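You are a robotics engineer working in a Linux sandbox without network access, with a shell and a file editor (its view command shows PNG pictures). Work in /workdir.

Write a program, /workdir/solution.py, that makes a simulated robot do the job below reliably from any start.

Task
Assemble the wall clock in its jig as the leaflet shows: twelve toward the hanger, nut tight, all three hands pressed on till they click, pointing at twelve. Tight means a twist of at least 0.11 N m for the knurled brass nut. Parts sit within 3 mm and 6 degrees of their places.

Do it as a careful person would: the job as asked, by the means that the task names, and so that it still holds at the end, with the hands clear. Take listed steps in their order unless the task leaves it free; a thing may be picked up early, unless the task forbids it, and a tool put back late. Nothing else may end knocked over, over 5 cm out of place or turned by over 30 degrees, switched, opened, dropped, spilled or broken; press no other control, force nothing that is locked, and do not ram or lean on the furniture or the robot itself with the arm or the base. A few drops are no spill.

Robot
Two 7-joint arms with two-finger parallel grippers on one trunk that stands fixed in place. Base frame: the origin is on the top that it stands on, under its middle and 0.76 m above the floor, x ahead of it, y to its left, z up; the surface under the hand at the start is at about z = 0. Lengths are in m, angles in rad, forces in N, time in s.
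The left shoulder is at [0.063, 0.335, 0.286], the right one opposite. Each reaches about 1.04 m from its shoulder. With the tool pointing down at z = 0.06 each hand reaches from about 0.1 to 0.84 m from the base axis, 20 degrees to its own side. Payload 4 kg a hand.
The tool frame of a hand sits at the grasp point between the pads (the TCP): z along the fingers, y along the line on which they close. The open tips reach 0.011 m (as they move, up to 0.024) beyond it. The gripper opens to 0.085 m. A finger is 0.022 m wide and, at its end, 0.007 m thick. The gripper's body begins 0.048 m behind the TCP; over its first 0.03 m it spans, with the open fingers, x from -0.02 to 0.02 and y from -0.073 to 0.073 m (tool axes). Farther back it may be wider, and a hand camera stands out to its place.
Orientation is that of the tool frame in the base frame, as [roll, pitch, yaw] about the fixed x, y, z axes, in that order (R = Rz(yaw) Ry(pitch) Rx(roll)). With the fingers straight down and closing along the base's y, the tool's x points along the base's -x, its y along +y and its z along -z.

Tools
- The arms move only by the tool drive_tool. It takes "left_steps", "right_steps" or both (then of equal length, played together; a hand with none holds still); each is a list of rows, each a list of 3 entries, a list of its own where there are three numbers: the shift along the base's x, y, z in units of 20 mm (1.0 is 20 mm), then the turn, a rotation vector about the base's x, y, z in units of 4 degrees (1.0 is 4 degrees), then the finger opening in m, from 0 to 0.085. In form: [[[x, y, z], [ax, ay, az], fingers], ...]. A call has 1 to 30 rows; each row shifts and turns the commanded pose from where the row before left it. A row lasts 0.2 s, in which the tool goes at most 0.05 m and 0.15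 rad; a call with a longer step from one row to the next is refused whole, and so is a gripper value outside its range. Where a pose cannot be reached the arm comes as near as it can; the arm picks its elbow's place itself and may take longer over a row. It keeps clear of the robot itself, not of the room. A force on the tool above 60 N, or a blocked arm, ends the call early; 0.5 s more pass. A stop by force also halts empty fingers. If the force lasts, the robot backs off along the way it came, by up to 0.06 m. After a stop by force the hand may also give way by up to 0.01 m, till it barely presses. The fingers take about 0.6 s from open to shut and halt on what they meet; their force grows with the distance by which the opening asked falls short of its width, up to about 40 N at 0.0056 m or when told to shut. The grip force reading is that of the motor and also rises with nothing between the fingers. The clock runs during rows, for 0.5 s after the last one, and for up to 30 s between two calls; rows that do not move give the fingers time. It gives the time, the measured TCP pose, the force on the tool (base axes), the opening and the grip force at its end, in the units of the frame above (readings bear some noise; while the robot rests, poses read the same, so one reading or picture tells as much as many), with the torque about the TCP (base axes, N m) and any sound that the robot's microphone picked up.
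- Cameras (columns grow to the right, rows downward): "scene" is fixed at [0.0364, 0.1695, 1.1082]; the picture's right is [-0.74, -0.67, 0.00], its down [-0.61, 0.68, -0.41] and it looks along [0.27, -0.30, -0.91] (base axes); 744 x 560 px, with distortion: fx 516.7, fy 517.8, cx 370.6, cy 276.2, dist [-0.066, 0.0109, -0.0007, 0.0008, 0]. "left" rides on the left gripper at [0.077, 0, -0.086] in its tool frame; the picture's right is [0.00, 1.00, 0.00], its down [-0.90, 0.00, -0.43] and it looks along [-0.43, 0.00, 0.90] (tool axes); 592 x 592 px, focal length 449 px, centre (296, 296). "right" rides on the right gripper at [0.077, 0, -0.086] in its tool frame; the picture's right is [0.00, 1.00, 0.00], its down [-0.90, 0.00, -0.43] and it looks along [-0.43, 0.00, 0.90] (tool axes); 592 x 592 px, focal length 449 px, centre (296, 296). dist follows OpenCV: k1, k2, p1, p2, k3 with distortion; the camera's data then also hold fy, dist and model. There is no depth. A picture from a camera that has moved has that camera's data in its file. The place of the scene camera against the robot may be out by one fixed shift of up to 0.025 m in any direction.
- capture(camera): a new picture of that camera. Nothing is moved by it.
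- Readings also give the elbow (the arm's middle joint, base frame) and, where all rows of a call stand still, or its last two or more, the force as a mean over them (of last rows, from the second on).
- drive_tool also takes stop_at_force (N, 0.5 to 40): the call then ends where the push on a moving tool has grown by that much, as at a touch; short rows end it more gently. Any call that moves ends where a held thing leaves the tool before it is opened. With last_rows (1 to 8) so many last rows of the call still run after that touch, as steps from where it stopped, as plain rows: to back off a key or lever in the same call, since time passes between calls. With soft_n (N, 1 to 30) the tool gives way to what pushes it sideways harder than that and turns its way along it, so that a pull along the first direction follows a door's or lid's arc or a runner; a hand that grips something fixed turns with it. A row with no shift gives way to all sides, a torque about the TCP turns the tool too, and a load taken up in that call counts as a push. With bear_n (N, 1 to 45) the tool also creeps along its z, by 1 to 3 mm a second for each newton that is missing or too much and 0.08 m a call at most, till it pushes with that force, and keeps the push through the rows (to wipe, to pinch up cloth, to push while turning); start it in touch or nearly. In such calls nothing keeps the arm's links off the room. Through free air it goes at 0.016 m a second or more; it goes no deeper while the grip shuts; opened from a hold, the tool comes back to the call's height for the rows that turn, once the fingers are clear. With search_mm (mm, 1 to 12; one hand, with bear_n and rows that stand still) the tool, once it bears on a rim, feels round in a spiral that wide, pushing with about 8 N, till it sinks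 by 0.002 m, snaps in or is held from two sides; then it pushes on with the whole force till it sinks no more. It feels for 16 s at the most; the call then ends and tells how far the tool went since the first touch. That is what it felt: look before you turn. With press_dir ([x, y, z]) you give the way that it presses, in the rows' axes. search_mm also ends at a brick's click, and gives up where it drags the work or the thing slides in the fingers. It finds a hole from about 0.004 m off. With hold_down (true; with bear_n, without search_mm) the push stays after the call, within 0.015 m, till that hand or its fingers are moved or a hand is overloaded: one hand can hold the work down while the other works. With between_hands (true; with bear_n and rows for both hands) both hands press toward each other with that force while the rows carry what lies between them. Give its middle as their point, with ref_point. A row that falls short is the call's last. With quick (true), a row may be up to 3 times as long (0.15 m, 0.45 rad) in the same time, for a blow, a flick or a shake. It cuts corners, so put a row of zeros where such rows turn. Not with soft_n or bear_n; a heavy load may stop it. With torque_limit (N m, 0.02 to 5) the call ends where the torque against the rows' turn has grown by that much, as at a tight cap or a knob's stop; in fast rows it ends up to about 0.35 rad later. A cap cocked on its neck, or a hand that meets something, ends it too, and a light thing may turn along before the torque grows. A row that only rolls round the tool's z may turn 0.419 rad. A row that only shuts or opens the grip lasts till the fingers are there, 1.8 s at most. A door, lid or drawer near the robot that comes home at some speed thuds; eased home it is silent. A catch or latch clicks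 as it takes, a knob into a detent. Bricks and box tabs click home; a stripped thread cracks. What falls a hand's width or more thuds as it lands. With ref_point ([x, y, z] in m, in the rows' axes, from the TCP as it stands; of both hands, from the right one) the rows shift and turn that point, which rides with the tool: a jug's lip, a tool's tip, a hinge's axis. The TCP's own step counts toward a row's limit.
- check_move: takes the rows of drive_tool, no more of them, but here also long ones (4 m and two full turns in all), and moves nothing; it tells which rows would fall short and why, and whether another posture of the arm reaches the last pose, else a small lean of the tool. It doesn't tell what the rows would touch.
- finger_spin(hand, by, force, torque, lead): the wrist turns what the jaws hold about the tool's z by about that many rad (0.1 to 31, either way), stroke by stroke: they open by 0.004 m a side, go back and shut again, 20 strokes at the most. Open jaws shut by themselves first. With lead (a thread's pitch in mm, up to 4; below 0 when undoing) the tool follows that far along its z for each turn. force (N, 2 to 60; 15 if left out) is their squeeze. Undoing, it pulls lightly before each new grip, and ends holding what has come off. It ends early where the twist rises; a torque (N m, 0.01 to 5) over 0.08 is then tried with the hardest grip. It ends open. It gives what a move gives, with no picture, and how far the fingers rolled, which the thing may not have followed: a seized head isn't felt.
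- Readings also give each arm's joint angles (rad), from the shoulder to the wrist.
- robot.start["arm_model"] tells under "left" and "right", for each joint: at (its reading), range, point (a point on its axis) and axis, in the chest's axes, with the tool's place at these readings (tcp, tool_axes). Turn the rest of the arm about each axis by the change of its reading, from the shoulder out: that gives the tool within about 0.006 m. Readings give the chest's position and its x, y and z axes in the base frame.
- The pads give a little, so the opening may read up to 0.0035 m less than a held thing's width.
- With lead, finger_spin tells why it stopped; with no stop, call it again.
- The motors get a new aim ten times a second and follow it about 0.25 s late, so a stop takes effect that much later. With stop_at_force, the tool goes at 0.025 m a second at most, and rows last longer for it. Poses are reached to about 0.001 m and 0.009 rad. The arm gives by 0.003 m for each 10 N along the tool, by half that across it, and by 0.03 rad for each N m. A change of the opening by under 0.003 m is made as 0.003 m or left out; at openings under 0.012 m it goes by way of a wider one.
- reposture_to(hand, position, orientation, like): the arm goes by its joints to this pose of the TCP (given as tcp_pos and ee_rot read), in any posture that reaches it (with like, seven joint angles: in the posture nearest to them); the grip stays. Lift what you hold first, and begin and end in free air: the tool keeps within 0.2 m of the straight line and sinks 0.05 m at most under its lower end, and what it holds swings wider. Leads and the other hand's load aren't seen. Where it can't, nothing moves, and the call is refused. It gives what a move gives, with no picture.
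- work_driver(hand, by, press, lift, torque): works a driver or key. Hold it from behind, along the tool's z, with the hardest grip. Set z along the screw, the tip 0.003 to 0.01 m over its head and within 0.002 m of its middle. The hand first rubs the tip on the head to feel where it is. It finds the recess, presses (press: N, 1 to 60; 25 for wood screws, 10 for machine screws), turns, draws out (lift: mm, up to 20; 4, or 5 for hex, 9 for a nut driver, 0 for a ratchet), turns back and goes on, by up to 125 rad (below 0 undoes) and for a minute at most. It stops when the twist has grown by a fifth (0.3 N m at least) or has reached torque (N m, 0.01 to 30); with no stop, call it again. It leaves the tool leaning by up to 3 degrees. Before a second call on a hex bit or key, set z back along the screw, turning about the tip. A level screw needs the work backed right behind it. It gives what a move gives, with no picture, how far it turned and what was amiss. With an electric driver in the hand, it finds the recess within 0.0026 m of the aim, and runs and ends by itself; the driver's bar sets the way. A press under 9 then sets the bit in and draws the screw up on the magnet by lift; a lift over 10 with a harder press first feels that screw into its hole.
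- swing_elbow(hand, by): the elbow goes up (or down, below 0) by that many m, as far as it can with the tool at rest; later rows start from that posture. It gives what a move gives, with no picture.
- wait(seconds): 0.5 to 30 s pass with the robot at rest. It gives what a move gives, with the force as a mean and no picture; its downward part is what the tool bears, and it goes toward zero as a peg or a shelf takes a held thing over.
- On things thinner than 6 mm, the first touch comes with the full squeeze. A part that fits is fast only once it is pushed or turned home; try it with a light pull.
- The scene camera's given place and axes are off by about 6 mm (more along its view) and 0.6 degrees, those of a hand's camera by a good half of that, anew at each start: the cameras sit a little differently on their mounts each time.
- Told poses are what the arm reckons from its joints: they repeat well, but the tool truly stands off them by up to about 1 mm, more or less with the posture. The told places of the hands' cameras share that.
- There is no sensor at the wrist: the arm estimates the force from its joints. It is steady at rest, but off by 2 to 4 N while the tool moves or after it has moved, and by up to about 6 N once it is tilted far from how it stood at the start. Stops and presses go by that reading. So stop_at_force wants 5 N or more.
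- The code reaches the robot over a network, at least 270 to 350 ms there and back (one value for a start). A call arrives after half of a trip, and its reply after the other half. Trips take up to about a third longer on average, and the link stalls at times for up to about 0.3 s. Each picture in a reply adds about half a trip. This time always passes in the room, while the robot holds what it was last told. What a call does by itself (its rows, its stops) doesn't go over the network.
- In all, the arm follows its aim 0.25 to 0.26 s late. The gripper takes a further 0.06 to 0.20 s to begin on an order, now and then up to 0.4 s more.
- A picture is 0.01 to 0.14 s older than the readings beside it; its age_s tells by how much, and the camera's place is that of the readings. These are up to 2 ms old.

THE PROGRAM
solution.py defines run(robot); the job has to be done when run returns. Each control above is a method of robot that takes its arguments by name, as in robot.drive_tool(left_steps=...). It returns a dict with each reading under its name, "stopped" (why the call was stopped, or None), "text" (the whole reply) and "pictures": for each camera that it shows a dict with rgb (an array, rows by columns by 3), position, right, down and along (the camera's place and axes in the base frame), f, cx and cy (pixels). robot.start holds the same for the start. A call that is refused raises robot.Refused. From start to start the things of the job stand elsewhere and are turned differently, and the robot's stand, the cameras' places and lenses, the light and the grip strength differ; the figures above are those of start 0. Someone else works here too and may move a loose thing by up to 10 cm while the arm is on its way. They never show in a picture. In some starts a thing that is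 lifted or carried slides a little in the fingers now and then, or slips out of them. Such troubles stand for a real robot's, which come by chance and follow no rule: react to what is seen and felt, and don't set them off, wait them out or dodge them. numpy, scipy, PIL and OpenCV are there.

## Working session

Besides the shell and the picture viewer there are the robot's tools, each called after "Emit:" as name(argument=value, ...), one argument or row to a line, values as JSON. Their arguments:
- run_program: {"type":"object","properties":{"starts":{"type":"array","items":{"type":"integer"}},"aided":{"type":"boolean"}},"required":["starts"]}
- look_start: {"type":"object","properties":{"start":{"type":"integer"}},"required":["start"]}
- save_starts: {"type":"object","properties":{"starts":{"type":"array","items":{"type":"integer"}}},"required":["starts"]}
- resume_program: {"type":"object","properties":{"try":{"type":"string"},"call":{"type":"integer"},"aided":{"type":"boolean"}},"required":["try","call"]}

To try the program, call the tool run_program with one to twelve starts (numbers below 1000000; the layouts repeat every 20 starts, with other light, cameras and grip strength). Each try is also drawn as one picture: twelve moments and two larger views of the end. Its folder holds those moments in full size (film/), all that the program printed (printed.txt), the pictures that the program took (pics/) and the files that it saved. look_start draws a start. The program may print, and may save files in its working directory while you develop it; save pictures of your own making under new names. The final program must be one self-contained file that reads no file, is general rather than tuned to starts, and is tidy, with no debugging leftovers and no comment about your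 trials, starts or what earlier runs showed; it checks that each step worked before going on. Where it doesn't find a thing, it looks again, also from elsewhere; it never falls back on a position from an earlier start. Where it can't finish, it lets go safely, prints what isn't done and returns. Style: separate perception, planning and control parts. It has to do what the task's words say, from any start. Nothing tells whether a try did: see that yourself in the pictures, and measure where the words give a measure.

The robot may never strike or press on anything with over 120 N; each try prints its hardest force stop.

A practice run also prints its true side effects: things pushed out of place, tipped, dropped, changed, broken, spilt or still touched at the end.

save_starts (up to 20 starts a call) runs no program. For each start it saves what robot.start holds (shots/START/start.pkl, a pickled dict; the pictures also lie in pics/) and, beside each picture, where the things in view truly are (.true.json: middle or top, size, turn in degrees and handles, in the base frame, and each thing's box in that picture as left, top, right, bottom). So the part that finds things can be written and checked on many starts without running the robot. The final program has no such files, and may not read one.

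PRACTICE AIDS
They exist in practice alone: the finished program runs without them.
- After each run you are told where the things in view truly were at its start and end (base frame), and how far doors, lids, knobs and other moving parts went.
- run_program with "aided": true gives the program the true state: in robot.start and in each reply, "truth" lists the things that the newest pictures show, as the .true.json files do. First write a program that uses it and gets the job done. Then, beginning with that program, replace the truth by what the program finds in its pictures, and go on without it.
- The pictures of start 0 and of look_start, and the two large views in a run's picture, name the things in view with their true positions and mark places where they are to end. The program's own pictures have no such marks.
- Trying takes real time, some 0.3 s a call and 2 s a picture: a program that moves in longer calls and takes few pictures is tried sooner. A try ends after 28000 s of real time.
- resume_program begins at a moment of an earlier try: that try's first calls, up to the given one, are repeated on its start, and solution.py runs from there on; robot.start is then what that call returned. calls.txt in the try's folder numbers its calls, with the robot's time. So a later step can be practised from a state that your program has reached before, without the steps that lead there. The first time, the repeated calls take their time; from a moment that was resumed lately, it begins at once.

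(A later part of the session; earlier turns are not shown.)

Emit:
run_program(
  starts=[700,701,702,703,705,707,709,710,711,314,323,313],
  aided=true,
)

```text
start 700: the program ran to its end; ended at 885 s after 373 calls; force stops 0; side effects: none; picture: runs/038_start700/film.png
truly, at the start (base frame, m): rubber gasket middle [0.357, -0.055, 0.054], turned -90.0 degrees; berry clock dial middle [0.305, 0.28, 0.057], turned -55.0 degrees; steel washer middle [0.357, -0.12, 0.053], turned -90.0 degrees; knurled brass nut middle [0.357, -0.182, 0.054], turned -90.0 degrees; hour hand middle [0.261, -0.055, 0.057], turned -90.0 degrees; minute hand middle [0.271, -0.119, 0.057], turned -90.0 degrees; second hand middle [0.272, -0.182, 0.058], turned -90.0 degrees; drying box plug middle [0.42, -0.498, 0.16], turned -180.0 degrees; leaflet middle [0.63, -0.165, 0.373], turned -90.0 degrees; drying box door middle [0.501, -0.126, 0.127], turned to 0.0 degrees (shut 0.0, open 110.0); drying box knob middle [0.494, -0.304, 0.08], turned to -35.0 degrees (shut -35.0, open 35.0); press screw middle [0.72, 0.27, 0.203], turned to 0.0 degrees (shut 0.0, open 1620.0); drying box cord middle [0.472, -0.44, 0.031]; press ram middle [0.72, 0.25, 0.101], slid to 0.0 (shut 0.0, open 0.036); clock movement middle [0.318, 0.08, 0.066], turned -90.0 degrees; press plate middle [0.72, 0.25, 0.069], slid to -0.0 (shut 0.0, open 0.014)
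truly, at the end (base frame, m): berry clock dial middle [0.301, 0.08, 0.067], turned -91.0 degrees; steel washer middle [0.301, 0.08, 0.066], turned -95.0 degrees; knurled brass nut middle [0.301, 0.08, 0.071], turned 143.0 degrees; hour hand middle [0.255, -0.054, 0.057], turned -91.0 degrees; minute hand middle [0.265, -0.118, 0.057], turned -91.0 degrees; second hand middle [0.265, -0.181, 0.058], turned -91.0 degrees; clock movement middle [0.314, 0.08, 0.066], turned -92.0 degrees; clock work board middle [0.301, 0.08, 0.03], turned -91.0 degrees; leaflet middle [0.63, -0.165, 0.373], turned -90.0 degrees; drying box door middle [0.501, -0.126, 0.127], turned to 0.0 degrees (shut 0.0, open 110.0)
truly, parts that move: drying box door turns from 0 (shut) to 110 (open) degrees: 0 at the start, 0 to 0 on the way, 0 at the end; drying box knob turns from -35 (shut) to 35 (open) degrees: -35 at the start, -35 to -35 on the way, -35 at the end; press screw turns from 0 (shut) to 1620 (open) degrees: 0 at the start, 0 to 0 on the way, 0 at the end; press ram slides from 0 (shut) to 36 (open) mm: 0 at the start, 0 to 0 on the way, 0 at the end; press plate slides from 0 (shut) to 14 (open) mm: -0 at the start, -0 to -0 on the way, -0 at the end
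The clock is assembled.

start 701: the program ran to its end; ended at 646 s after 229 calls; force stops 0; side effects: none; picture: runs/038_start701/film.png
truly, at the start (base frame, m): rubber gasket middle [0.357, -0.005, 0.054], turned -90.0 degrees; berry clock dial middle [0.305, 0.33, 0.057], turned -55.0 degrees; steel washer middle [0.357, -0.07, 0.053], turned -90.0 degrees; knurled brass nut middle [0.357, -0.132, 0.054], turned -90.0 degrees; hour hand middle [0.26, -0.005, 0.057], turned -90.0 degrees; minute hand middle [0.271, -0.069, 0.057], turned -90.0 degrees; second hand middle [0.271, -0.132, 0.058], turned -90.0 degrees; drying box door middle [0.501, -0.076, 0.127], turned to 0.0 degrees (shut 0.0, open 110.0); drying box knob middle [0.494, -0.254, 0.08], turned to -35.0 degrees (shut -35.0, open 35.0); leaflet middle [0.63, -0.115, 0.373], turned -90.0 degrees; drying box plug middle [0.42, -0.448, 0.16], turned 180.0 degrees; drying box cord middle [0.471, -0.39, 0.031]; clock movement middle [0.318, 0.13, 0.066], turned -90.0 degrees; press screw middle [0.72, 0.319, 0.203], turned to 0.0 degrees (shut 0.0, open 1620.0); clock work board middle [0.305, 0.13, 0.03], turned -90.0 degrees; press ram middle [0.72, 0.3, 0.101], slid to 0.0 (shut 0.0, open 0.036)
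truly, at the end (base frame, m): berry clock dial middle [0.283, 0.131, 0.067], turned -94.0 degrees; steel washer middle [0.283, 0.131, 0.066], turned -97.0 degrees; knurled brass nut middle [0.283, 0.131, 0.071], turned -112.0 degrees; hour hand middle [0.23, -0.001, 0.057], turned -94.0 degrees; minute hand middle [0.236, -0.065, 0.057], turned -93.0 degrees; second hand middle [0.233, -0.128, 0.058], turned -93.0 degrees; clock movement middle [0.296, 0.13, 0.066], turned -95.0 degrees; clock work board middle [0.283, 0.131, 0.03], turned -94.0 degrees; leaflet middle [0.63, -0.115, 0.373], turned -90.0 degrees; drying box door middle [0.501, -0.076, 0.127], turned to 0.0 degrees (shut 0.0, open 110.0)
truly, parts that move: drying box door turns from 0 (shut) to 110 (open) degrees: 0 at the start, 0 to 0 on the way, 0 at the end; drying box knob turns from -35 (shut) to 35 (open) degrees: -35 at the start, -35 to -35 on the way, -35 at the end; press screw turns from 0 (shut) to 1620 (open) degrees: 0 at the start, 0 to 0 on the way, 0 at the end; press ram slides from 0 (shut) to 36 (open) mm: 0 at the start, 0 to 0 on the way, 0 at the end; press plate slides from 0 (shut) to 14 (open) mm: -0 at the start, -0 to -0 on the way, -0 at the end; kitchen scale tare button slides from 0 (shut) to 2 (open) mm: -0 at the start, -0 to -0 on the way, -0 at the end
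Stopped: the fingers met something
Not fitted: gasket, dial, washer, nut, hour hand, minute hand, second hand

start 702: the program ran to its end; ended at 682 s after 243 calls; force stops 0; side effects: none; picture: runs/038_start702/film.png
truly, at the start (base frame, m): rubber gasket middle [0.307, -0.005, 0.054], turned -90.0 degrees; berry clock dial middle [0.255, 0.33, 0.057], turned -55.0 degrees; steel washer middle [0.307, -0.07, 0.053], turned -90.0 degrees; knurled brass nut middle [0.307, -0.132, 0.054], turned -90.0 degrees; hour hand middle [0.211, -0.005, 0.057], turned -90.0 degrees; minute hand middle [0.221, -0.069, 0.057], turned -90.0 degrees; second hand middle [0.222, -0.132, 0.058], turned -90.0 degrees; leaflet middle [0.58, -0.115, 0.373], turned -90.0 degrees; drying box plug middle [0.37, -0.448, 0.16], turned -180.0 degrees; drying box knob middle [0.444, -0.254, 0.08], turned to -35.0 degrees (shut -35.0, open 35.0); drying box door middle [0.451, -0.076, 0.127], turned to 0.0 degrees (shut 0.0, open 110.0); clock movement middle [0.268, 0.13, 0.066], turned -90.0 degrees; clock work board middle [0.255, 0.13, 0.03], turned -90.0 degrees; drying box cord middle [0.422, -0.39, 0.031]; press screw middle [0.67, 0.32, 0.203], turned to 0.0 degrees (shut 0.0, open 1620.0); press ram middle [0.67, 0.3, 0.101], slid to 0.0 (shut 0.0, open 0.036)
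truly, at the end (base frame, m): berry clock dial middle [0.232, 0.132, 0.067], turned -98.0 degrees; steel washer middle [0.232, 0.131, 0.066], turned -102.0 degrees; knurled brass nut middle [0.231, 0.131, 0.071], turned -119.0 degrees; hour hand middle [0.178, 0.0, 0.057], turned -94.0 degrees; minute hand middle [0.184, -0.064, 0.057], turned -94.0 degrees; second hand middle [0.18, -0.128, 0.058], turned -94.0 degrees; clock movement middle [0.244, 0.13, 0.066], turned -95.0 degrees; clock work board middle [0.231, 0.131, 0.03], turned -94.0 degrees; leaflet middle [0.58, -0.115, 0.373], turned -90.0 degrees; drying box door middle [0.451, -0.076, 0.127], turned to 0.0 degrees (shut 0.0, open 110.0)
truly, parts that move: drying box knob turns from -35 (shut) to 35 (open) degrees: -35 at the start, -35 to -35 on the way, -35 at the end; drying box door turns from 0 (shut) to 110 (open) degrees: 0 at the start, 0 to 0 on the way, 0 at the end; press screw turns from 0 (shut) to 1620 (open) degrees: 0 at the start, 0 to 0 on the way, 0 at the end; press ram slides from 0 (shut) to 36 (open) mm: 0 at the start, 0 to 0 on the way, 0 at the end; press plate slides from 0 (shut) to 14 (open) mm: -0 at the start, -0 to -0 on the way, -0 at the end
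The clock is assembled.

start 703: the program ran to its end; ended at 677 s after 241 calls; force stops 0; side effects: none; picture: runs/038_start703/film.png
truly, at the start (base frame, m): rubber gasket middle [0.307, -0.055, 0.054], turned -90.0 degrees; berry clock dial middle [0.255, 0.28, 0.057], turned -55.0 degrees; steel washer middle [0.307, -0.12, 0.053], turned -90.0 degrees; knurled brass nut middle [0.307, -0.182, 0.054], turned -90.0 degrees; hour hand middle [0.211, -0.055, 0.057], turned -90.0 degrees; minute hand middle [0.221, -0.119, 0.057], turned -90.0 degrees; second hand middle [0.222, -0.182, 0.058], turned -90.0 degrees; drying box plug middle [0.37, -0.498, 0.16], turned -180.0 degrees; leaflet middle [0.58, -0.165, 0.373], turned -90.0 degrees; drying box knob middle [0.444, -0.304, 0.08], turned to -35.0 degrees (shut -35.0, open 35.0); drying box door middle [0.451, -0.126, 0.127], turned to 0.0 degrees (shut 0.0, open 110.0); drying box cord middle [0.422, -0.44, 0.031]; press screw middle [0.67, 0.27, 0.203], turned to 0.0 degrees (shut 0.0, open 1620.0); clock movement middle [0.268, 0.08, 0.066], turned -90.0 degrees; press ram middle [0.67, 0.25, 0.101], slid to 0.0 (shut 0.0, open 0.036); clock work board middle [0.255, 0.08, 0.03], turned -90.0 degrees
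truly, at the end (base frame, m): berry clock dial middle [0.262, 0.08, 0.067], turned -89.0 degrees; steel washer middle [0.262, 0.081, 0.066], turned -91.0 degrees; knurled brass nut middle [0.262, 0.08, 0.071], turned -108.0 degrees; hour hand middle [0.223, -0.056, 0.057], turned -88.0 degrees; minute hand middle [0.235, -0.119, 0.057], turned -88.0 degrees; second hand middle [0.238, -0.183, 0.058], turned -88.0 degrees; clock movement middle [0.275, 0.08, 0.066], turned -89.0 degrees; clock work board middle [0.262, 0.08, 0.03], turned -88.0 degrees; leaflet middle [0.58, -0.165, 0.373], turned -90.0 degrees; drying box door middle [0.451, -0.126, 0.127], turned to 0.0 degrees (shut 0.0, open 110.0)
truly, parts that move: drying box knob turns from -35 (shut) to 35 (open) degrees: -35 at the start, -35 to -35 on the way, -35 at the end; drying box door turns from 0 (shut) to 110 (open) degrees: 0 at the start, 0 to 0 on the way, 0 at the end; press screw turns from 0 (shut) to 1620 (open) degrees: 0 at the start, 0 to 0 on the way, 0 at the end; press ram slides from 0 (shut) to 36 (open) mm: 0 at the start, 0 to 0 on the way, 0 at the end; press plate slides from 0 (shut) to 14 (open) mm: -0 at the start, -0 to -0 on the way, -0 at the end
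The clock is assembled.

start 705: the program ran to its end; ended at 630 s after 218 calls; force stops 0; side effects: none; picture: runs/038_start705/film.png
truly, at the start (base frame, m): rubber gasket middle [0.357, -0.005, 0.054], turned -90.0 degrees; berry clock dial middle [0.305, 0.33, 0.057], turned -55.0 degrees; steel washer middle [0.357, -0.07, 0.053], turned -90.0 degrees; knurled brass nut middle [0.357, -0.132, 0.054], turned -90.0 degrees; hour hand middle [0.26, -0.005, 0.057], turned -90.0 degrees; minute hand middle [0.271, -0.069, 0.057], turned -90.0 degrees; second hand middle [0.271, -0.132, 0.058], turned -90.0 degrees; leaflet middle [0.63, -0.115, 0.373], turned -90.0 degrees; drying box door middle [0.501, -0.076, 0.127], turned to 0.0 degrees (shut 0.0, open 110.0); drying box knob middle [0.494, -0.254, 0.08], turned to -35.0 degrees (shut -35.0, open 35.0); clock movement middle [0.318, 0.13, 0.066], turned -90.0 degrees; drying box plug middle [0.42, -0.448, 0.16], turned 180.0 degrees; clock work board middle [0.305, 0.13, 0.03], turned -90.0 degrees; press screw middle [0.72, 0.319, 0.203], turned to 0.0 degrees (shut 0.0, open 1620.0); drying box cord middle [0.471, -0.39, 0.031]; press ram middle [0.72, 0.3, 0.101], slid to 0.0 (shut 0.0, open 0.036)
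truly, at the end (base frame, m): berry clock dial middle [0.297, 0.13, 0.067], turned -94.0 degrees; steel washer middle [0.297, 0.13, 0.066], turned -96.0 degrees; knurled brass nut middle [0.297, 0.13, 0.071], turned -111.0 degrees; hour hand middle [0.25, -0.004, 0.057], turned -91.0 degrees; minute hand middle [0.259, -0.067, 0.057], turned -91.0 degrees; second hand middle [0.258, -0.131, 0.058], turned -91.0 degrees; clock movement middle [0.31, 0.129, 0.066], turned -92.0 degrees; clock work board middle [0.297, 0.13, 0.03], turned -91.0 degrees; drying box door middle [0.501, -0.076, 0.127], turned to 0.0 degrees (shut 0.0, open 110.0); leaflet middle [0.63, -0.115, 0.373], turned -90.0 degrees
truly, parts that move: drying box door turns from 0 (shut) to 110 (open) degrees: 0 at the start, 0 to 0 on the way, 0 at the end; drying box knob turns from -35 (shut) to 35 (open) degrees: -35 at the start, -35 to -35 on the way, -35 at the end; press screw turns from 0 (shut) to 1620 (open) degrees: 0 at the start, 0 to 0 on the way, 0 at the end; press ram slides from 0 (shut) to 36 (open) mm: 0 at the start, 0 to 0 on the way, 0 at the end; press plate slides from 0 (shut) to 14 (open) mm: -0 at the start, -0 to -0 on the way, -0 at the end
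The clock is assembled.

start 707: the program ran to its end; ended at 636 s after 286 calls; force stops 0; side effects: none; picture: runs/038_start707/film.png
truly, at the start (base frame, m): rubber gasket middle [0.307, -0.005, 0.054], turned -90.0 degrees; berry clock dial middle [0.255, 0.33, 0.057], turned -55.0 degrees; steel washer middle [0.307, -0.07, 0.053], turned -90.0 degrees; knurled brass nut middle [0.307, -0.132, 0.054], turned -90.0 degrees; hour hand middle [0.21, -0.005, 0.057], turned -90.0 degrees; minute hand middle [0.221, -0.069, 0.057], turned -90.0 degrees; second hand middle [0.221, -0.132, 0.058], turned -90.0 degrees; leaflet middle [0.58, -0.115, 0.373], turned -90.0 degrees; drying box door middle [0.451, -0.076, 0.127], turned to 0.0 degrees (shut 0.0, open 110.0); drying box knob middle [0.444, -0.254, 0.08], turned to -35.0 degrees (shut -35.0, open 35.0); drying box plug middle [0.37, -0.448, 0.16], turned 180.0 degrees; press screw middle [0.67, 0.319, 0.203], turned to 0.0 degrees (shut 0.0, open 1620.0); clock movement middle [0.268, 0.13, 0.066], turned -90.0 degrees; press ram middle [0.67, 0.3, 0.101], slid to 0.0 (shut 0.0, open 0.036); clock work board middle [0.255, 0.13, 0.03], turned -90.0 degrees; drying box cord middle [0.421, -0.39, 0.031]
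truly, at the end (base frame, m): berry clock dial middle [0.27, 0.129, 0.071], turned -84.0 degrees; steel washer middle [0.269, 0.132, 0.081], turned -83.0 degrees; knurled brass nut middle [0.335, -0.127, 0.054], turned -87.0 degrees; hour hand middle [0.233, -0.005, 0.057], turned -87.0 degrees; minute hand middle [0.247, -0.068, 0.057], turned -87.0 degrees; second hand middle [0.25, -0.131, 0.058], turned -87.0 degrees; clock movement middle [0.283, 0.13, 0.07], turned -87.0 degrees; clock work board middle [0.27, 0.132, 0.03], turned -87.0 degrees; drying box door middle [0.451, -0.076, 0.127], turned to 0.0 degrees (shut 0.0, open 110.0); leaflet middle [0.58, -0.115, 0.373], turned -90.0 degrees; press screw middle [0.67, 0.319, 0.203], turned to 0.0 degrees (shut 0.0, open 1620.0)
truly, parts that move: drying box door turns from 0 (shut) to 110 (open) degrees: 0 at the start, 0 to 0 on the way, 0 at the end; drying box knob turns from -35 (shut) to 35 (open) degrees: -35 at the start, -35 to -35 on the way, -35 at the end; press screw turns from 0 (shut) to 1620 (open) degrees: 0 at the start, 0 to 0 on the way, 0 at the end; press ram slides from 0 (shut) to 36 (open) mm: 0 at the start, 0 to 0 on the way, 0 at the end; press plate slides from 0 (shut) to 14 (open) mm: -0 at the start, -0 to -0 on the way, -0 at the end; kitchen scale tare button slides from 0 (shut) to 2 (open) mm: -0 at the start, -0 to -0 on the way, -0 at the end
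Stopped: the washer was not found
Not fitted: gasket, dial, washer, nut, hour hand, minute hand, second hand

start 709: the program ran to its end; ended at 969 s after 355 calls; force stops 0; side effects: none; picture: runs/038_start709/film.png
truly, at the start (base frame, m): rubber gasket middle [0.307, -0.005, 0.054], turned -90.0 degrees; berry clock dial middle [0.255, 0.33, 0.057], turned -55.0 degrees; steel washer middle [0.307, -0.07, 0.053], turned -90.0 degrees; knurled brass nut middle [0.307, -0.132, 0.054], turned -90.0 degrees; hour hand middle [0.21, -0.005, 0.057], turned -90.0 degrees; minute hand middle [0.221, -0.069, 0.057], turned -90.0 degrees; second hand middle [0.221, -0.132, 0.058], turned -90.0 degrees; leaflet middle [0.58, -0.115, 0.373], turned -90.0 degrees; drying box door middle [0.451, -0.076, 0.127], turned to 0.0 degrees (shut 0.0, open 110.0); drying box knob middle [0.444, -0.254, 0.08], turned to -35.0 degrees (shut -35.0, open 35.0); drying box plug middle [0.37, -0.448, 0.16], turned 180.0 degrees; clock movement middle [0.268, 0.13, 0.066], turned -90.0 degrees; clock work board middle [0.255, 0.13, 0.03], turned -90.0 degrees; drying box cord middle [0.421, -0.39, 0.031]; press screw middle [0.67, 0.319, 0.203], turned to 0.0 degrees (shut 0.0, open 1620.0)
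truly, at the end (base frame, m): berry clock dial middle [0.263, 0.13, 0.067], turned -89.0 degrees; steel washer middle [0.262, 0.13, 0.066], turned -93.0 degrees; knurled brass nut middle [0.263, 0.13, 0.071], turned -109.0 degrees; hour hand middle [0.223, -0.006, 0.057], turned -88.0 degrees; minute hand middle [0.235, -0.069, 0.057], turned -88.0 degrees; second hand middle [0.238, -0.133, 0.058], turned -88.0 degrees; clock movement middle [0.276, 0.13, 0.066], turned -89.0 degrees; clock work board middle [0.263, 0.13, 0.03], turned -88.0 degrees; leaflet middle [0.58, -0.115, 0.373], turned -90.0 degrees; drying box door middle [0.451, -0.076, 0.127], turned to 0.0 degrees (shut 0.0, open 110.0)
truly, parts that move: drying box door turns from 0 (shut) to 110 (open) degrees: 0 at the start, 0 to 0 on the way, 0 at the end; drying box knob turns from -35 (shut) to 35 (open) degrees: -35 at the start, -35 to -35 on the way, -35 at the end; press screw turns from 0 (shut) to 1620 (open) degrees: 0 at the start, 0 to 0 on the way, 0 at the end; press plate slides from 0 (shut) to 14 (open) mm: -0 at the start, -0 to -0 on the way, -0 at the end; press ram slides from 0 (shut) to 36 (open) mm: 0 at the start, 0 to 0 on the way, 0 at the end
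The clock is assembled.

start 710: the program ran to its end; ended at 651 s after 222 calls; force stops 0; side effects: none; picture: runs/038_start710/film.png
truly, at the start (base frame, m): rubber gasket middle [0.357, -0.055, 0.054], turned -90.0 degrees; berry clock dial middle [0.305, 0.28, 0.057], turned -55.0 degrees; steel washer middle [0.357, -0.12, 0.053], turned -90.0 degrees; knurled brass nut middle [0.357, -0.182, 0.054], turned -90.0 degrees; hour hand middle [0.261, -0.055, 0.057], turned -90.0 degrees; minute hand middle [0.271, -0.119, 0.057], turned -90.0 degrees; second hand middle [0.272, -0.182, 0.058], turned -90.0 degrees; drying box plug middle [0.42, -0.498, 0.16], turned -180.0 degrees; leaflet middle [0.63, -0.165, 0.373], turned -90.0 degrees; drying box knob middle [0.494, -0.304, 0.08], turned to -35.0 degrees (shut -35.0, open 35.0); drying box door middle [0.501, -0.126, 0.127], turned to 0.0 degrees (shut 0.0, open 110.0); drying box cord middle [0.472, -0.44, 0.031]; clock movement middle [0.318, 0.08, 0.066], turned -90.0 degrees; press screw middle [0.72, 0.27, 0.203], turned to 0.0 degrees (shut 0.0, open 1620.0); clock work board middle [0.305, 0.08, 0.03], turned -90.0 degrees; press ram middle [0.72, 0.25, 0.101], slid to 0.0 (shut 0.0, open 0.036)
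truly, at the end (base frame, m): berry clock dial middle [0.329, 0.083, 0.067], turned -88.0 degrees; steel washer middle [0.329, 0.083, 0.066], turned -104.0 degrees; knurled brass nut middle [0.329, 0.083, 0.071], turned -121.0 degrees; hour hand middle [0.296, -0.055, 0.057], turned -85.0 degrees; minute hand middle [0.312, -0.117, 0.057], turned -85.0 degrees; second hand middle [0.318, -0.18, 0.058], turned -85.0 degrees; clock movement middle [0.342, 0.084, 0.066], turned -86.0 degrees; clock work board middle [0.329, 0.083, 0.03], turned -85.0 degrees; leaflet middle [0.63, -0.165, 0.373], turned -90.0 degrees; drying box door middle [0.501, -0.126, 0.127], turned to 0.0 degrees (shut 0.0, open 110.0); press screw middle [0.72, 0.27, 0.203], turned to 0.0 degrees (shut 0.0, open 1620.0)
truly, parts that move: drying box knob turns from -35 (shut) to 35 (open) degrees: -35 at the start, -35 to -35 on the way, -35 at the end; drying box door turns from 0 (shut) to 110 (open) degrees: 0 at the start, 0 to 0 on the way, 0 at the end; press screw turns from 0 (shut) to 1620 (open) degrees: 0 at the start, 0 to 0 on the way, 0 at the end; press ram slides from 0 (shut) to 36 (open) mm: 0 at the start, 0 to 0 on the way, 0 at the end; press plate slides from 0 (shut) to 14 (open) mm: -0 at the start, -0 to -0 on the way, -0 at the end
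The clock is assembled.

start 711: the program ran to its end; ended at 697 s after 243 calls; force stops 0; side effects: none; picture: runs/038_start711/film.png
truly, at the start (base frame, m): rubber gasket middle [0.357, -0.005, 0.054], turned -90.0 degrees; berry clock dial middle [0.305, 0.33, 0.057], turned -55.0 degrees; steel washer middle [0.357, -0.07, 0.053], turned -90.0 degrees; knurled brass nut middle [0.357, -0.132, 0.054], turned -90.0 degrees; hour hand middle [0.26, -0.005, 0.057], turned -90.0 degrees; minute hand middle [0.271, -0.069, 0.057], turned -90.0 degrees; second hand middle [0.271, -0.132, 0.058], turned -90.0 degrees; leaflet middle [0.63, -0.115, 0.373], turned -90.0 degrees; drying box knob middle [0.494, -0.254, 0.08], turned to -35.0 degrees (shut -35.0, open 35.0); drying box door middle [0.501, -0.076, 0.127], turned to 0.0 degrees (shut 0.0, open 110.0); drying box plug middle [0.42, -0.448, 0.16], turned 180.0 degrees; clock movement middle [0.318, 0.13, 0.066], turned -90.0 degrees; clock work board middle [0.305, 0.13, 0.03], turned -90.0 degrees; drying box cord middle [0.471, -0.39, 0.031]; press screw middle [0.72, 0.319, 0.203], turned to 0.0 degrees (shut 0.0, open 1620.0); press ram middle [0.72, 0.3, 0.101], slid to 0.0 (shut 0.0, open 0.036)
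truly, at the end (base frame, m): berry clock dial middle [0.285, 0.128, 0.067], turned -88.0 degrees; steel washer middle [0.285, 0.128, 0.066], turned -92.0 degrees; knurled brass nut middle [0.285, 0.128, 0.071], turned -109.0 degrees; hour hand middle [0.247, -0.009, 0.057], turned -88.0 degrees; minute hand middle [0.26, -0.072, 0.057], turned -88.0 degrees; second hand middle [0.263, -0.135, 0.058], turned -88.0 degrees; clock movement middle [0.298, 0.128, 0.066], turned -89.0 degrees; clock work board middle [0.285, 0.128, 0.03], turned -88.0 degrees; drying box door middle [0.501, -0.076, 0.127], turned to 0.0 degrees (shut 0.0, open 110.0); leaflet middle [0.63, -0.115, 0.373], turned -90.0 degrees
truly, parts that move: drying box knob turns from -35 (shut) to 35 (open) degrees: -35 at the start, -35 to -35 on the way, -35 at the end; drying box door turns from 0 (shut) to 110 (open) degrees: 0 at the start, 0 to 0 on the way, 0 at the end; press screw turns from 0 (shut) to 1620 (open) degrees: 0 at the start, 0 to 0 on the way, 0 at the end; press ram slides from 0 (shut) to 36 (open) mm: 0 at the start, 0 to 0 on the way, 0 at the end; press plate slides from 0 (shut) to 14 (open) mm: -0 at the start, -0 to -0 on the way, -0 at the end
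The clock is assembled.

start 314: the program ran to its end; ended at 665 s after 222 calls; force stops 0; side effects: none; picture: runs/038_start314/film.png
truly, at the start (base frame, m): rubber gasket middle [0.307, -0.005, 0.054], turned -90.0 degrees; berry clock dial middle [0.255, 0.33, 0.057], turned -55.0 degrees; steel washer middle [0.307, -0.07, 0.053], turned -90.0 degrees; knurled brass nut middle [0.307, -0.132, 0.054], turned -90.0 degrees; hour hand middle [0.21, -0.005, 0.057], turned -90.0 degrees; minute hand middle [0.221, -0.069, 0.057], turned -90.0 degrees; second hand middle [0.221, -0.132, 0.058], turned -90.0 degrees; leaflet middle [0.573, -0.113, 0.373], turned -90.0 degrees; drying box door middle [0.451, -0.076, 0.127], turned to 0.0 degrees (shut 0.0, open 110.0); drying box knob middle [0.444, -0.254, 0.08], turned to -35.0 degrees (shut -35.0, open 35.0); drying box plug middle [0.37, -0.448, 0.16], turned 180.0 degrees; press screw middle [0.67, 0.319, 0.203], turned to 0.0 degrees (shut 0.0, open 1620.0); clock movement middle [0.268, 0.13, 0.066], turned -90.0 degrees; drying box cord middle [0.421, -0.39, 0.031]; clock work board middle [0.255, 0.13, 0.03], turned -90.0 degrees; press ram middle [0.67, 0.3, 0.101], slid to 0.0 (shut 0.0, open 0.036)
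truly, at the end (base frame, m): berry clock dial middle [0.239, 0.128, 0.067], turned -88.0 degrees; steel washer middle [0.239, 0.128, 0.066], turned -94.0 degrees; knurled brass nut middle [0.239, 0.128, 0.071], turned -108.0 degrees; hour hand middle [0.199, -0.008, 0.057], turned -88.0 degrees; minute hand middle [0.212, -0.071, 0.057], turned -88.0 degrees; second hand middle [0.214, -0.135, 0.058], turned -88.0 degrees; clock movement middle [0.252, 0.128, 0.066], turned -89.0 degrees; clock work board middle [0.239, 0.128, 0.03], turned -88.0 degrees; leaflet middle [0.573, -0.113, 0.373], turned -90.0 degrees; drying box door middle [0.451, -0.076, 0.127], turned to 0.0 degrees (shut 0.0, open 110.0)
truly, parts that move: drying box door turns from 0 (shut) to 110 (open) degrees: 0 at the start, 0 to 0 on the way, 0 at the end; drying box knob turns from -35 (shut) to 35 (open) degrees: -35 at the start, -35 to -35 on the way, -35 at the end; press screw turns from 0 (shut) to 1620 (open) degrees: 0 at the start, 0 to 0 on the way, 0 at the end; press ram slides from 0 (shut) to 36 (open) mm: 0 at the start, 0 to 0 on the way, 0 at the end; press plate slides from 0 (shut) to 14 (open) mm: -0 at the start, -0 to -0 on the way, -0 at the end
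The clock is assembled.

start 323: the program ran to its end; ended at 780 s after 275 calls; force stops 0; side effects: none; picture: runs/038_start323/film.png
truly, at the start (base frame, m): rubber gasket middle [0.307, -0.055, 0.054], turned -90.0 degrees; berry clock dial middle [0.255, 0.28, 0.057], turned -55.0 degrees; steel washer middle [0.307, -0.12, 0.053], turned -90.0 degrees; knurled brass nut middle [0.307, -0.182, 0.054], turned -90.0 degrees; hour hand middle [0.211, -0.055, 0.057], turned -90.0 degrees; minute hand middle [0.221, -0.119, 0.057], turned -90.0 degrees; second hand middle [0.222, -0.182, 0.058], turned -90.0 degrees; leaflet middle [0.58, -0.165, 0.373], turned -90.0 degrees; drying box door middle [0.451, -0.126, 0.127], turned to 0.0 degrees (shut 0.0, open 110.0); drying box knob middle [0.444, -0.304, 0.08], turned to -35.0 degrees (shut -35.0, open 35.0); drying box plug middle [0.37, -0.498, 0.16], turned -180.0 degrees; press screw middle [0.67, 0.27, 0.203], turned to 0.0 degrees (shut 0.0, open 1620.0); clock movement middle [0.268, 0.08, 0.066], turned -90.0 degrees; press ram middle [0.67, 0.25, 0.101], slid to 0.0 (shut 0.0, open 0.036); clock work board middle [0.255, 0.08, 0.03], turned -90.0 degrees; drying box cord middle [0.422, -0.44, 0.031]
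truly, at the end (base frame, m): berry clock dial middle [0.254, 0.114, 0.067], turned -93.0 degrees; steel washer middle [0.254, 0.114, 0.066], turned -96.0 degrees; knurled brass nut middle [0.254, 0.115, 0.071], turned -169.0 degrees; hour hand middle [0.21, -0.021, 0.057], turned -91.0 degrees; minute hand middle [0.22, -0.084, 0.057], turned -90.0 degrees; second hand middle [0.221, -0.147, 0.058], turned -89.0 degrees; clock movement middle [0.267, 0.114, 0.066], turned -91.0 degrees; clock work board middle [0.254, 0.115, 0.03], turned -90.0 degrees; leaflet middle [0.58, -0.165, 0.373], turned -90.0 degrees; drying box door middle [0.451, -0.126, 0.127], turned to 0.0 degrees (shut 0.0, open 110.0); mixing cup middle [0.382, 0.458, 0.035], turned -90.0 degrees; press screw middle [0.67, 0.27, 0.203], turned to 0.0 degrees (shut 0.0, open 1620.0)
truly, parts that move: drying box door turns from 0 (shut) to 110 (open) degrees: 0 at the start, 0 to 0 on the way, 0 at the end; drying box knob turns from -35 (shut) to 35 (open) degrees: -35 at the start, -35 to -35 on the way, -35 at the end; press screw turns from 0 (shut) to 1620 (open) degrees: 0 at the start, 0 to 0 on the way, 0 at the end; press ram slides from 0 (shut) to 36 (open) mm: 0 at the start, 0 to 0 on the way, 0 at the end; press plate slides from 0 (shut) to 14 (open) mm: -0 at the start, -0 to -0 on the way, -0 at the end
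The clock is assembled.

start 313: the program ran to its end; ended at 618 s after 216 calls; force stops 0; side effects: none; picture: runs/038_start313/film.png
truly, at the start (base frame, m): rubber gasket middle [0.357, -0.105, 0.054], turned -90.0 degrees; berry clock dial middle [0.305, 0.23, 0.057], turned -55.0 degrees; steel washer middle [0.357, -0.17, 0.053], turned -90.0 degrees; knurled brass nut middle [0.357, -0.232, 0.054], turned -90.0 degrees; hour hand middle [0.26, -0.105, 0.057], turned -90.0 degrees; minute hand middle [0.271, -0.169, 0.057], turned -90.0 degrees; second hand middle [0.271, -0.232, 0.058], turned -90.0 degrees; drying box plug middle [0.42, -0.548, 0.16], turned 180.0 degrees; drying box knob middle [0.494, -0.354, 0.08], turned to -35.0 degrees (shut -35.0, open 35.0); drying box cord middle [0.471, -0.49, 0.031]; leaflet middle [0.63, -0.215, 0.373], turned -90.0 degrees; drying box door middle [0.501, -0.176, 0.127], turned to 0.0 degrees (shut 0.0, open 110.0); press screw middle [0.72, 0.219, 0.203], turned to 0.0 degrees (shut 0.0, open 1620.0); clock movement middle [0.318, 0.03, 0.066], turned -90.0 degrees; clock work board middle [0.305, 0.03, 0.03], turned -90.0 degrees; press ram middle [0.72, 0.2, 0.101], slid to 0.0 (shut 0.0, open 0.036)
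truly, at the end (base frame, m): berry clock dial middle [0.31, 0.03, 0.067], turned -92.0 degrees; steel washer middle [0.31, 0.03, 0.066], turned -96.0 degrees; knurled brass nut middle [0.311, 0.03, 0.071], turned -111.0 degrees; hour hand middle [0.27, -0.106, 0.057], turned -88.0 degrees; minute hand middle [0.282, -0.17, 0.057], turned -88.0 degrees; second hand middle [0.284, -0.233, 0.058], turned -88.0 degrees; clock movement middle [0.324, 0.03, 0.066], turned -90.0 degrees; clock work board middle [0.311, 0.03, 0.03], turned -88.0 degrees; leaflet middle [0.63, -0.215, 0.373], turned -90.0 degrees; drying box door middle [0.501, -0.176, 0.127], turned to 0.0 degrees (shut 0.0, open 110.0)
truly, parts that move: drying box knob turns from -35 (shut) to 35 (open) degrees: -35 at the start, -35 to -35 on the way, -35 at the end; drying box door turns from 0 (shut) to 110 (open) degrees: 0 at the start, 0 to 0 on the way, 0 at the end; press screw turns from 0 (shut) to 1620 (open) degrees: 0 at the start, 0 to 0 on the way, 0 at the end; press ram slides from 0 (shut) to 36 (open) mm: 0 at the start, 0 to 0 on the way, 0 at the end; press plate slides from 0 (shut) to 14 (open) mm: -0 at the start, -0 to -0 on the way, -0 at the end; kitchen scale tare button slides from 0 (shut) to 2 (open) mm: -0 at the start, -0 to -0 on the way, -0 at the end
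The clock is assembled.
```

```bash
cd /workdir; for r in 700 701 702 703 705 709 710 711 314 323 313; do echo "== $r"; grep -h "SPIN\|PUSH\|follow_jig\|>> [a-z]\|skew\|push f" runs/038_start$r/dbg.txt | grep -v "SPIN 12" | sed 's/ c[0-9]* p[0-9]*//; s/z \[[^]]*\]//; s/nut yaw//; s/\.0 / /g' | cut -c1-130; done
```

```text
== 700
[135]  dial skew 2.5  TRUE [304.  79.] z60 h3 t0
[153] PUSH 110 -90 15.2817872663266 [0.301, 0.08, 0.03] -91.0
[361]  follow_jig False [306.1  80.6  39.4] t[0. 0.] h0.1
[397] >> nut: stopped in row 3 (left hand): the held thing left the tool; the commanded pose is now the measured one; trying again
[404]  follow_jig False [306.1  80.6  39.4] t[0. 0.] h0.1
[446] >> nut: stopped in row 27 (left hand): the held thing left the tool; the commanded pose is now the measured one; trying agai
[453]  follow_jig False [306.1  80.6  39.4] t[0. 0.] h0.1
[685] SPIN 7.32 0.15 False (['7.313', '3'], None)  119  dial -88 mov -91.0
[697]  dial skew 1.4  TRUE [302.  80.] z60 h2 t0
[781] SPIN 0.60 0.20 True (['0.157', '2'], None)  159  dial -89 mov -90.0
[802] SPIN 0.60 0.20 True (['0.035', '2'], None)  154  dial -88 mov -90.0
[844] SPIN 0.80 0.30 True (['0.471', '2'], None)  146  dial -90 mov -91.0
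[861] SPIN 0.80 0.40 False (['0.803', '1'], None)  144  dial -91 mov -92.0
[878] SPIN 0.80 0.55 False (['0.803', '1'], None)  143  dial -91 mov -92.0
== 701
[134]  dial skew 2.8  TRUE [305. 130.] z60 h3 t0
[196] PUSH 110 -90 40.0953595878927 [0.283, 0.131, 0.03] -94.0
[219]  follow_jig True [280.1 132.7  40. ] t[0. 0.] h-3.9
[237] >> nut: stopped in row 12 (left hand): the held thing left the tool; the commanded pose is now the measured one; trying agai
[244]  follow_jig False [280.1 132.7  40. ] t[0. 0.] h-3.9
[461] SPIN 3.67 0.15 False (['3.665', '2'], None)  59  dial -91 mov -94.0
[546] SPIN 9.92 0.15 True (['8.954', '5'], None)  -101  dial -91 mov -93.0
[570] SPIN 0.60 0.20 True (['0.175', '2'], None)  -108  dial -91 mov -93.0
[592] SPIN 0.60 0.20 True (['0.401', '2'], None)  -110  dial -92 mov -93.0
[628] SPIN 0.80 0.30 False (['0.803', '1'], None)  -112  dial -94 mov -95.0
== 702
[137]  dial skew 2.8  TRUE [254. 130.] z60 h3 t0
[193] PUSH 110 -90 39.45261154949074 [0.231, 0.131, 0.03] -94.0
[216]  follow_jig True [232.4 132.5  40. ] t[0. 0.] h-4.1
[417] SPIN 3.44 0.15 False (['3.438', '2'], None)  73  dial -95 mov -94.0
[428]  dial skew -1.6  TRUE [231. 131.] z60 h-5 t0
[462] SPIN -1.57 0.40 False (['-1.571', '2'], None)  163  dial -95 mov -94.0
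[494]  dial skew 1.3  TRUE [230. 132.] z60 h-3 t0
[585] SPIN 0.60 0.20 True (['0.175', '2'], None)  -109  dial -94 mov -93.0
[606] SPIN 0.60 0.20 True (['0.279', '2'], None)  -109  dial -95 mov -94.0
[615]  dial skew -1.3  TRUE [232. 132.] z60 h-5 t0
[642] SPIN 0.80 0.30 False (['0.803', '1'], None)  -116  dial -97 mov -95.0
[659] SPIN 0.80 0.40 False (['0.803', '1'], None)  -118  dial -97 mov -95.0
[675] SPIN 0.80 0.55 False (['0.803', '1'], None)  -119  dial -98 mov -95.0
== 703
[84] PUSH -106 -230 20.499136468909633 [0.262, 0.08, 0.03] -88.0
[107]  follow_jig True [263.8  80.2  40. ] t[0. 0.] h2.1
[182]  dial skew 2.6  TRUE [263.  79.] z60 h5 t0
[428] SPIN 4.92 0.15 False (['4.922', '3'], None)  -11  dial -84 mov -88.0
[436]  dial skew 3.7  TRUE [262.  81.] z60 h6 t0
[469] SPIN -1.57 0.40 False (['-1.571', '2'], None)  79  dial -84 mov -88.0
[501]  dial skew 0.9  TRUE [262.  81.] z60 h3 t0
[559] SPIN 11.55 0.15 True (['9.163', '5'], None)  -99  dial -86 mov -87.0
[583] SPIN 0.60 0.20 True (['0.175', '2'], None)  -105  dial -87 mov -87.0
[604] SPIN 0.60 0.20 True (['0.401', '2'], None)  -105  dial -87 mov -87.0
[639] SPIN 0.80 0.30 False (['0.803', '1'], None)  -107  dial -88 mov -88.0
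[655] SPIN 0.80 0.40 False (['0.803', '1'], None)  -108  dial -89 mov -89.0
[670] SPIN 0.80 0.55 False (['0.803', '1'], None)  -108  dial -89 mov -89.0
== 705
[74] PUSH 110 -90 20.475475008071008 [0.297, 0.13, 0.03] -91.0
[97]  follow_jig True [296.2 131.   40. ] t[0. 0.] h-1.4
[177]  dial skew 2.4  TRUE [298. 129.] z60 h1 t0
[422] SPIN 3.99 0.15 False (['3.997', '2'], None)  42  dial -91 mov -92.0
[434]  dial skew 0.9  TRUE [298. 130.] z60 h-1 t0
[509] SPIN 10.65 0.15 True (['8.988', '5'], None)  -101  dial -91 mov -90.0
[532] SPIN 0.60 0.20 True (['0.175', '2'], None)  -106  dial -91 mov -90.0
[555] SPIN 0.60 0.20 True (['0.593', '2'], None)  -109  dial -94 mov -92.0
[564]  dial skew -2.3  TRUE [297. 130.] z60 h-4 t0
[591] SPIN 0.80 0.30 False (['0.803', '1'], None)  -110  dial -94 mov -92.0
[607] SPIN 0.80 0.40 False (['0.803', '1'], None)  -111  dial -94 mov -92.0
[623] SPIN 0.80 0.55 False (['0.803', '1'], None)  -111  dial -94 mov -92.0
== 709
[130] PUSH -106 -230 19.282309506939562 [0.263, 0.13, 0.03] -88.0
[183]  dial skew 2.4  TRUE [210. 135.] z79 h-87 t5
[190]  follow_jig False [257.1 130.4  39.5] t[0. 0.] h0.0
[323]  follow_jig True [264.4 130.8  40. ] t[0. 0.] h1.9
[341]  follow_jig False [264.4 130.8  40. ] t[0. 0.] h1.9
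[426]  dial skew 36.6  TRUE [263. 130.] z60 h39 t0
[461]  dial skew 2.8  TRUE [262. 130.] z60 h5 t0
[706] SPIN 1.15 0.15 False (['1.152', '2'], None)  -154  dial -87 mov -88.0
[714]  dial skew 1.1  TRUE [262. 129.] z60 h3 t0
[822] SPIN 0.60 0.20 False (['0.593', '1'], None)  -105  dial -87 mov -88.0
[844] SPIN 11.77 0.15 True (['0.209', '2'], None)  -104  dial -87 mov -88.0
[867] SPIN 0.60 0.20 True (['0.593', '2'], None)  -106  dial -88 mov -89.0
[890] SPIN 0.60 0.20 True (['0.593', '2'], None)  -107  dial -89 mov -89.0
[900]  dial skew -0.9  TRUE [263. 130.] z60 h1 t0
[928] SPIN 0.80 0.30 False (['0.803', '1'], None)  -108  dial -89 mov -89.0
[944] SPIN 0.80 0.40 False (['0.803', '1'], None)  -108  dial -89 mov -89.0
[961] SPIN 0.80 0.55 False (['0.803', '1'], None)  -109  dial -89 mov -89.0
== 710
[79] PUSH -106 -120 37.261378991011455 [0.329, 0.083, 0.03] -85.0
[102]  follow_jig True [330.   83.9  40. ] t[0. 0.] h4.6
[186]  dial skew 2.7  TRUE [329.  82.] z60 h8 t0
[433] SPIN 4.47 0.15 False (['4.468', '2'], None)  19  dial -84 mov -85.0
[446]  dial skew 0.6  TRUE [328.  83.] z60 h6 t0
[541] SPIN 0.60 0.20 True (['0.175', '2'], None)  -104  dial -85 mov -84.0
[561] SPIN 0.60 0.20 True (['0.14', '2'], None)  -100  dial -85 mov -84.0
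[603] SPIN 0.80 0.30 True (['0.175', '2'], None)  -112  dial -85 mov -84.0
[627] SPIN 0.80 0.40 True (['0.803', '2'], None)  -120  dial -87 mov -86.0
[643] SPIN 0.80 0.55 False (['0.803', '1'], None)  -121  dial -88 mov -86.0
== 711
[134]  dial skew 2.7  TRUE [305. 129.] z60 h3 t0
[199] PUSH 110 60 34.18593528867717 [0.285, 0.128, 0.03] -88.0
[223]  follow_jig True [284.1 129.2  40. ] t[0. 0.] h2.4
[420] SPIN 1.05 0.15 False (['1.047', '1'], None)  -148  dial -85 mov -88.0
[495] SPIN 10.14 0.15 False (['10.14', '4'], None)  -10  dial -85 mov -88.0
[520] SPIN 0.60 0.20 False (['0.593', '1'], None)  -44  dial -85 mov -88.0
[574] SPIN 6.94 0.15 True (['1.257', '3'], None)  -104  dial -85 mov -87.0
[598] SPIN 0.60 0.20 True (['0.593', '2'], None)  -107  dial -87 mov -89.0
[621] SPIN 0.60 0.20 True (['0.593', '2'], None)  -108  dial -88 mov -89.0
[630]  dial skew 0.2  TRUE [285. 128.] z60 h2 t0
[657] SPIN 0.80 0.30 False (['0.803', '1'], None)  -108  dial -88 mov -89.0
[673] SPIN 0.80 0.40 False (['0.803', '1'], None)  -109  dial -88 mov -89.0
[689] SPIN 0.80 0.55 False (['0.803', '1'], None)  -109  dial -88 mov -89.0
== 314
[125] PUSH 110 60 28.6149589117493 [0.239, 0.128, 0.03] -88.0
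[150]  follow_jig True [237.4 127.9  40. ] t[0. 0.] h1.9
[191]  dial skew 2.6  TRUE [240. 128.] z60 h4 t0
[444] SPIN 2.71 0.15 False (['2.705', '2'], None)  116  dial -85 mov -88.0
[532] SPIN 11.11 0.15 True (['9.721', '5'], None)  -98  dial -85 mov -87.0
[564] SPIN 0.60 0.20 True (['0.175', '2'], None)  -104  dial -86 mov -88.0
[586] SPIN 0.60 0.20 True (['0.593', '2'], None)  -107  dial -88 mov -89.0
[596]  dial skew 0.9  TRUE [239. 128.] z60 h2 t0
[623] SPIN 0.80 0.30 False (['0.803', '1'], None)  -107  dial -88 mov -89.0
[640] SPIN 0.80 0.40 False (['0.803', '1'], None)  -108  dial -88 mov -89.0
[657] SPIN 0.80 0.55 False (['0.803', '1'], None)  -108  dial -88 mov -89.0
== 323
[83] PUSH 0 -316 40.5656914486361 [0.254, 0.115, 0.03] -90.0
[107]  follow_jig True [254.6 114.4  40. ] t[0. 0.] h-0.2
[186]  dial skew 2.6  TRUE [254. 114.] z60 h3 t0
[243] >> nut: it left the fingers; trying again
[251]  follow_jig False [254.6 114.4  40. ] t[0. 0.] h-0.2
[292] >> nut: stopped in row 6 (left hand): the held thing left the tool; the commanded pose is now the measured one; trying again
[299]  follow_jig False [254.6 114.4  40. ] t[0. 0.] h-0.2
[328] >> nut: it is no longer where it was; trying again
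[337]  follow_jig False [254.6 114.4  40. ] t[0. 0.] h-0.2
[557] SPIN 0.62 0.20 False (['0.611', '1'], None)  175  dial -90 mov -90.0
[566]  dial skew -0.1  TRUE [254. 114.] z60 h0 t0
[678] SPIN 0.60 0.20 True (['0.593', '2'], None)  -166  dial -92 mov -91.0
[702] SPIN 0.60 0.20 True (['0.593', '2'], None)  -168  dial -92 mov -91.0
[712]  dial skew -2.2  TRUE [254. 114.] z60 h-2 t0
[739] SPIN 0.80 0.30 False (['0.803', '1'], None)  -168  dial -92 mov -91.0
[756] SPIN 0.80 0.40 False (['0.803', '1'], None)  -169  dial -93 mov -91.0
[772] SPIN 0.80 0.55 False (['0.803', '1'], None)  -169  dial -93 mov -91.0
== 313
[130]  dial skew 2.5  TRUE [305.  30.] z60 h3 t0
[154] PUSH -106 -230 16.314049471217096 [0.311, 0.03, 0.03] -88.0
[177]  follow_jig True [309.1  32.   40. ] t[0. 0.] h1.4
[415] SPIN 4.01 0.15 False (['4.014', '2'], None)  40  dial -88 mov -88.0
[427]  dial skew 0.4  TRUE [310.  30.] z60 h2 t0
[522] SPIN 0.60 0.20 True (['0.175', '2'], None)  -107  dial -89 mov -87.0
[544] SPIN 0.60 0.20 True (['0.175', '2'], None)  -108  dial -89 mov -87.0
[553]  dial skew -0.7  TRUE [310.  30.] z60 h1 t0
[578] SPIN 0.80 0.30 False (['0.803', '1'], None)  -110  dial -92 mov -89.0
[595] SPIN 0.80 0.40 False (['0.803', '1'], None)  -111  dial -92 mov -89.0
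[611] SPIN 0.80 0.55 False (['0.803', '1'], None)  -111  dial -92 mov -90.0
```

```bash
cd /workdir; cut -c1-190 runs/038_start707/dbg.txt | head -90
```

```text
[13 c6 p1]   feel 5 short 12.3 F [0.5, 0.2, 2.8]
[16 c8 p1]   feel 5 short 12.0 F [-0.1, -0.9, 1.3]
[50 c27 p8]   home left
[66 c36 p12] survey mov [254.  130.3  40. ] t[0. 0.] h-0.0 board h0.14 datum -0.32 mount [-3.1 -1.5  2. ] off [-1.   0.3  0.1] cast [-3.9  1.6]
[90 c48 p16]   feel 5 short 1.1 F [-0.1, -1.4, 3.1]
[103 c55 p18] shaft 253.72 130.20
[103 c55 p18]  confirm gasket 2 [253.9 130.4  56.7] t[0. 0.] h0.0 0.46  TRUE [255. 130.] z57 h0 t0
[103 c55 p18] >> OK gasket
[126 c62 p18]   home left
[126 c63 p19] PUSH -106 -120 23.77781002007997 [0.27, 0.132, 0.03] -87.0
[152 c75 p23]   feel 5 short 28.5 F [0.2, -0.7, -0.3]
[153 c77 p24]  held dial [-0.1  0.3 -1.7] [-1.5 -0.5  0. ]  TRUE [254. 130.] z96 h3 t2
[157 c79 p24]   feel 5 short 30.3 F [0.4, -0.3, 0.4]
[162 c83 p25]   feel 5 short 28.1 F [0.5, -1.0, 0.9]
[168 c87 p26]   feel 5 short 30.4 F [-0.3, -0.2, 0.6]
[173 c91 p27]   feel 5 short 29.7 F [0.2, -0.4, 1.1]
[178 c95 p28]   feel 5 short 28.8 F [0.0, 0.2, 1.4]
[183 c99 p29]   feel 5 short 28.6 F [0.7, -1.6, 0.8]
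[189 c103 p30]   feel 5 short 27.9 F [-0.1, -0.2, 1.2]
[194 c107 p31]   feel 5 short 29.2 F [-0.4, -1.0, 1.0]
[199 c111 p32]   feel 5 short 30.6 F [1.6, -0.7, 1.1]
[204 c115 p33]   feel 5 short 29.3 F [0.0, -0.4, 1.0]
[210 c119 p34]   feel 5 short 28.7 F [-0.1, -0.7, 0.2]
[215 c123 p35]   feel 5 short 30.7 F [-1.3, -0.1, 0.5]
[220 c127 p36]   feel 5 short 29.7 F [0.3, -0.8, 0.6]
[225 c131 p37]   feel 5 short 29.3 F [-0.5, -0.8, 0.6]
[227 c133 p38]  set down [263.6 260.   58.2] t[-3. -1.] h0.1 [ 0.  0. -0.]
[259 c146 p42] shaft 268.76 132.72
[259 c146 p42]  follow_jig True [268.5 132.9  40. ] t[0. 0.] h3.1
[281 c155 p46]  inspect dial [264.4 261.6  50.1] t[ 1. -8.] h0.6 0.72  TRUE [266. 260.] z38 h1 t8
[281 c155 p46]  grasp dial (array([301.2, 196.7,  70.7]), array([30.5,  7.7,  1.2]), 'cost 1.1 open 20 spare 3.0', array([ 35.7, -61.8,   9. ]), False)
[291 c157 p47]  confirm dial 4 [264.3 261.6  49.8] t[ 1. -8.] h0.5 0.70  TRUE [266. 260.] z38 h1 t8
[299 c162 p48]  held dial [1.7 0.  0.1] [ 0.5  0.8 -1.1]  TRUE [264. 260.] z41 h2 t8
[320 c171 p51] shaft 268.39 132.35
[320 c171 p51]  dial skew 2.6  TRUE [269. 132.] z60 h6 t0
[320 c171 p51]  confirm dial 2 [268.1 132.3  60.1] t[ 0. -0.] h5.6 0.73  TRUE [269. 132.] z60 h6 t0
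[320 c171 p51] >> OK dial
[335 c180 p54]  held washer [-1.  -0.1  0.1] [ 1.6 -0.1 -0.2]  TRUE [333. -66.] z61 h5 t2
[343 c182 p55]  held washer [-2.  -0.2 -1.4] [17.1 -4.3 -0. ]  TRUE [269. 133.] z99 h0 t19
[347 c184 p55]   feel 5 short 12.6 F [-1.4, -3.1, 4.2]
[347 c184 p55] >> washer: it left the fingers; trying again
[349 c185 p55]   feel 5 short 99.3 F [-1.2, -4.1, 5.0]
[357 c190 p56]  follow_jig False [268.5 132.9  40. ] t[0. 0.] h3.1
[361 c191 p56]   home left
[380 c199 p60]  inspect washer [215.4 151.4  66.2] t[90. 90.] h-5.9 0.11  TRUE [269. 132.] z70 h7 t72
[404 c208 p64]  inspect washer [333.5 105.8  50.4] t[ 89. -88.] h-31.2 0.15  TRUE [269. 132.] z70 h7 t72
[422 c214 p67]  inspect washer [266.7 186.   76.9] t[ -0. -11.] h-0.3 0.13  TRUE [269. 132.] z70 h7 t72
[446 c222 p71]  inspect washer [320.8 148.9  67.7] t[-1. 15.] h0.5 0.09  TRUE [269. 132.] z70 h7 t72
[465 c228 p74]  inspect washer [271.   73.6  59.6] t[ 1. -8.] h0.4 0.13  TRUE [269. 132.] z70 h7 t72
[475 c230 p74]   home left
[500 c240 p79]  inspect washer [332.1 100.1  48. ] t[-82.  74.] h148.4 0.18  TRUE [269. 132.] z70 h7 t72
[527 c249 p83]  inspect washer [239.1 176.9  75.7] t[  5. -23.] h-42.6 0.16  TRUE [269. 132.] z70 h7 t72
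[554 c258 p87]  inspect washer [278.1  75.2  59.7] t[ -2. -12.] h-89.7 0.14  TRUE [269. 132.] z70 h7 t72
[571 c263 p88]   home left
[591 c271 p92]  inspect washer [ 333.9 -125.7   55. ] t[ 0. 13.] h-0.4 0.07  TRUE [269. 132.] z70 h7 t72
[625 c282 p97]  inspect washer [250.   74.4  60.6] t[-65.  89.] h81.5 0.12  TRUE [269. 132.] z70 h7 t72
[625 c282 p97] >> Stopped: the washer was not found
[636 c286 p97] >> Not fitted: gasket, dial, washer, nut, hour hand, minute hand, second hand
[636 c286 p97] end cpu 145
```

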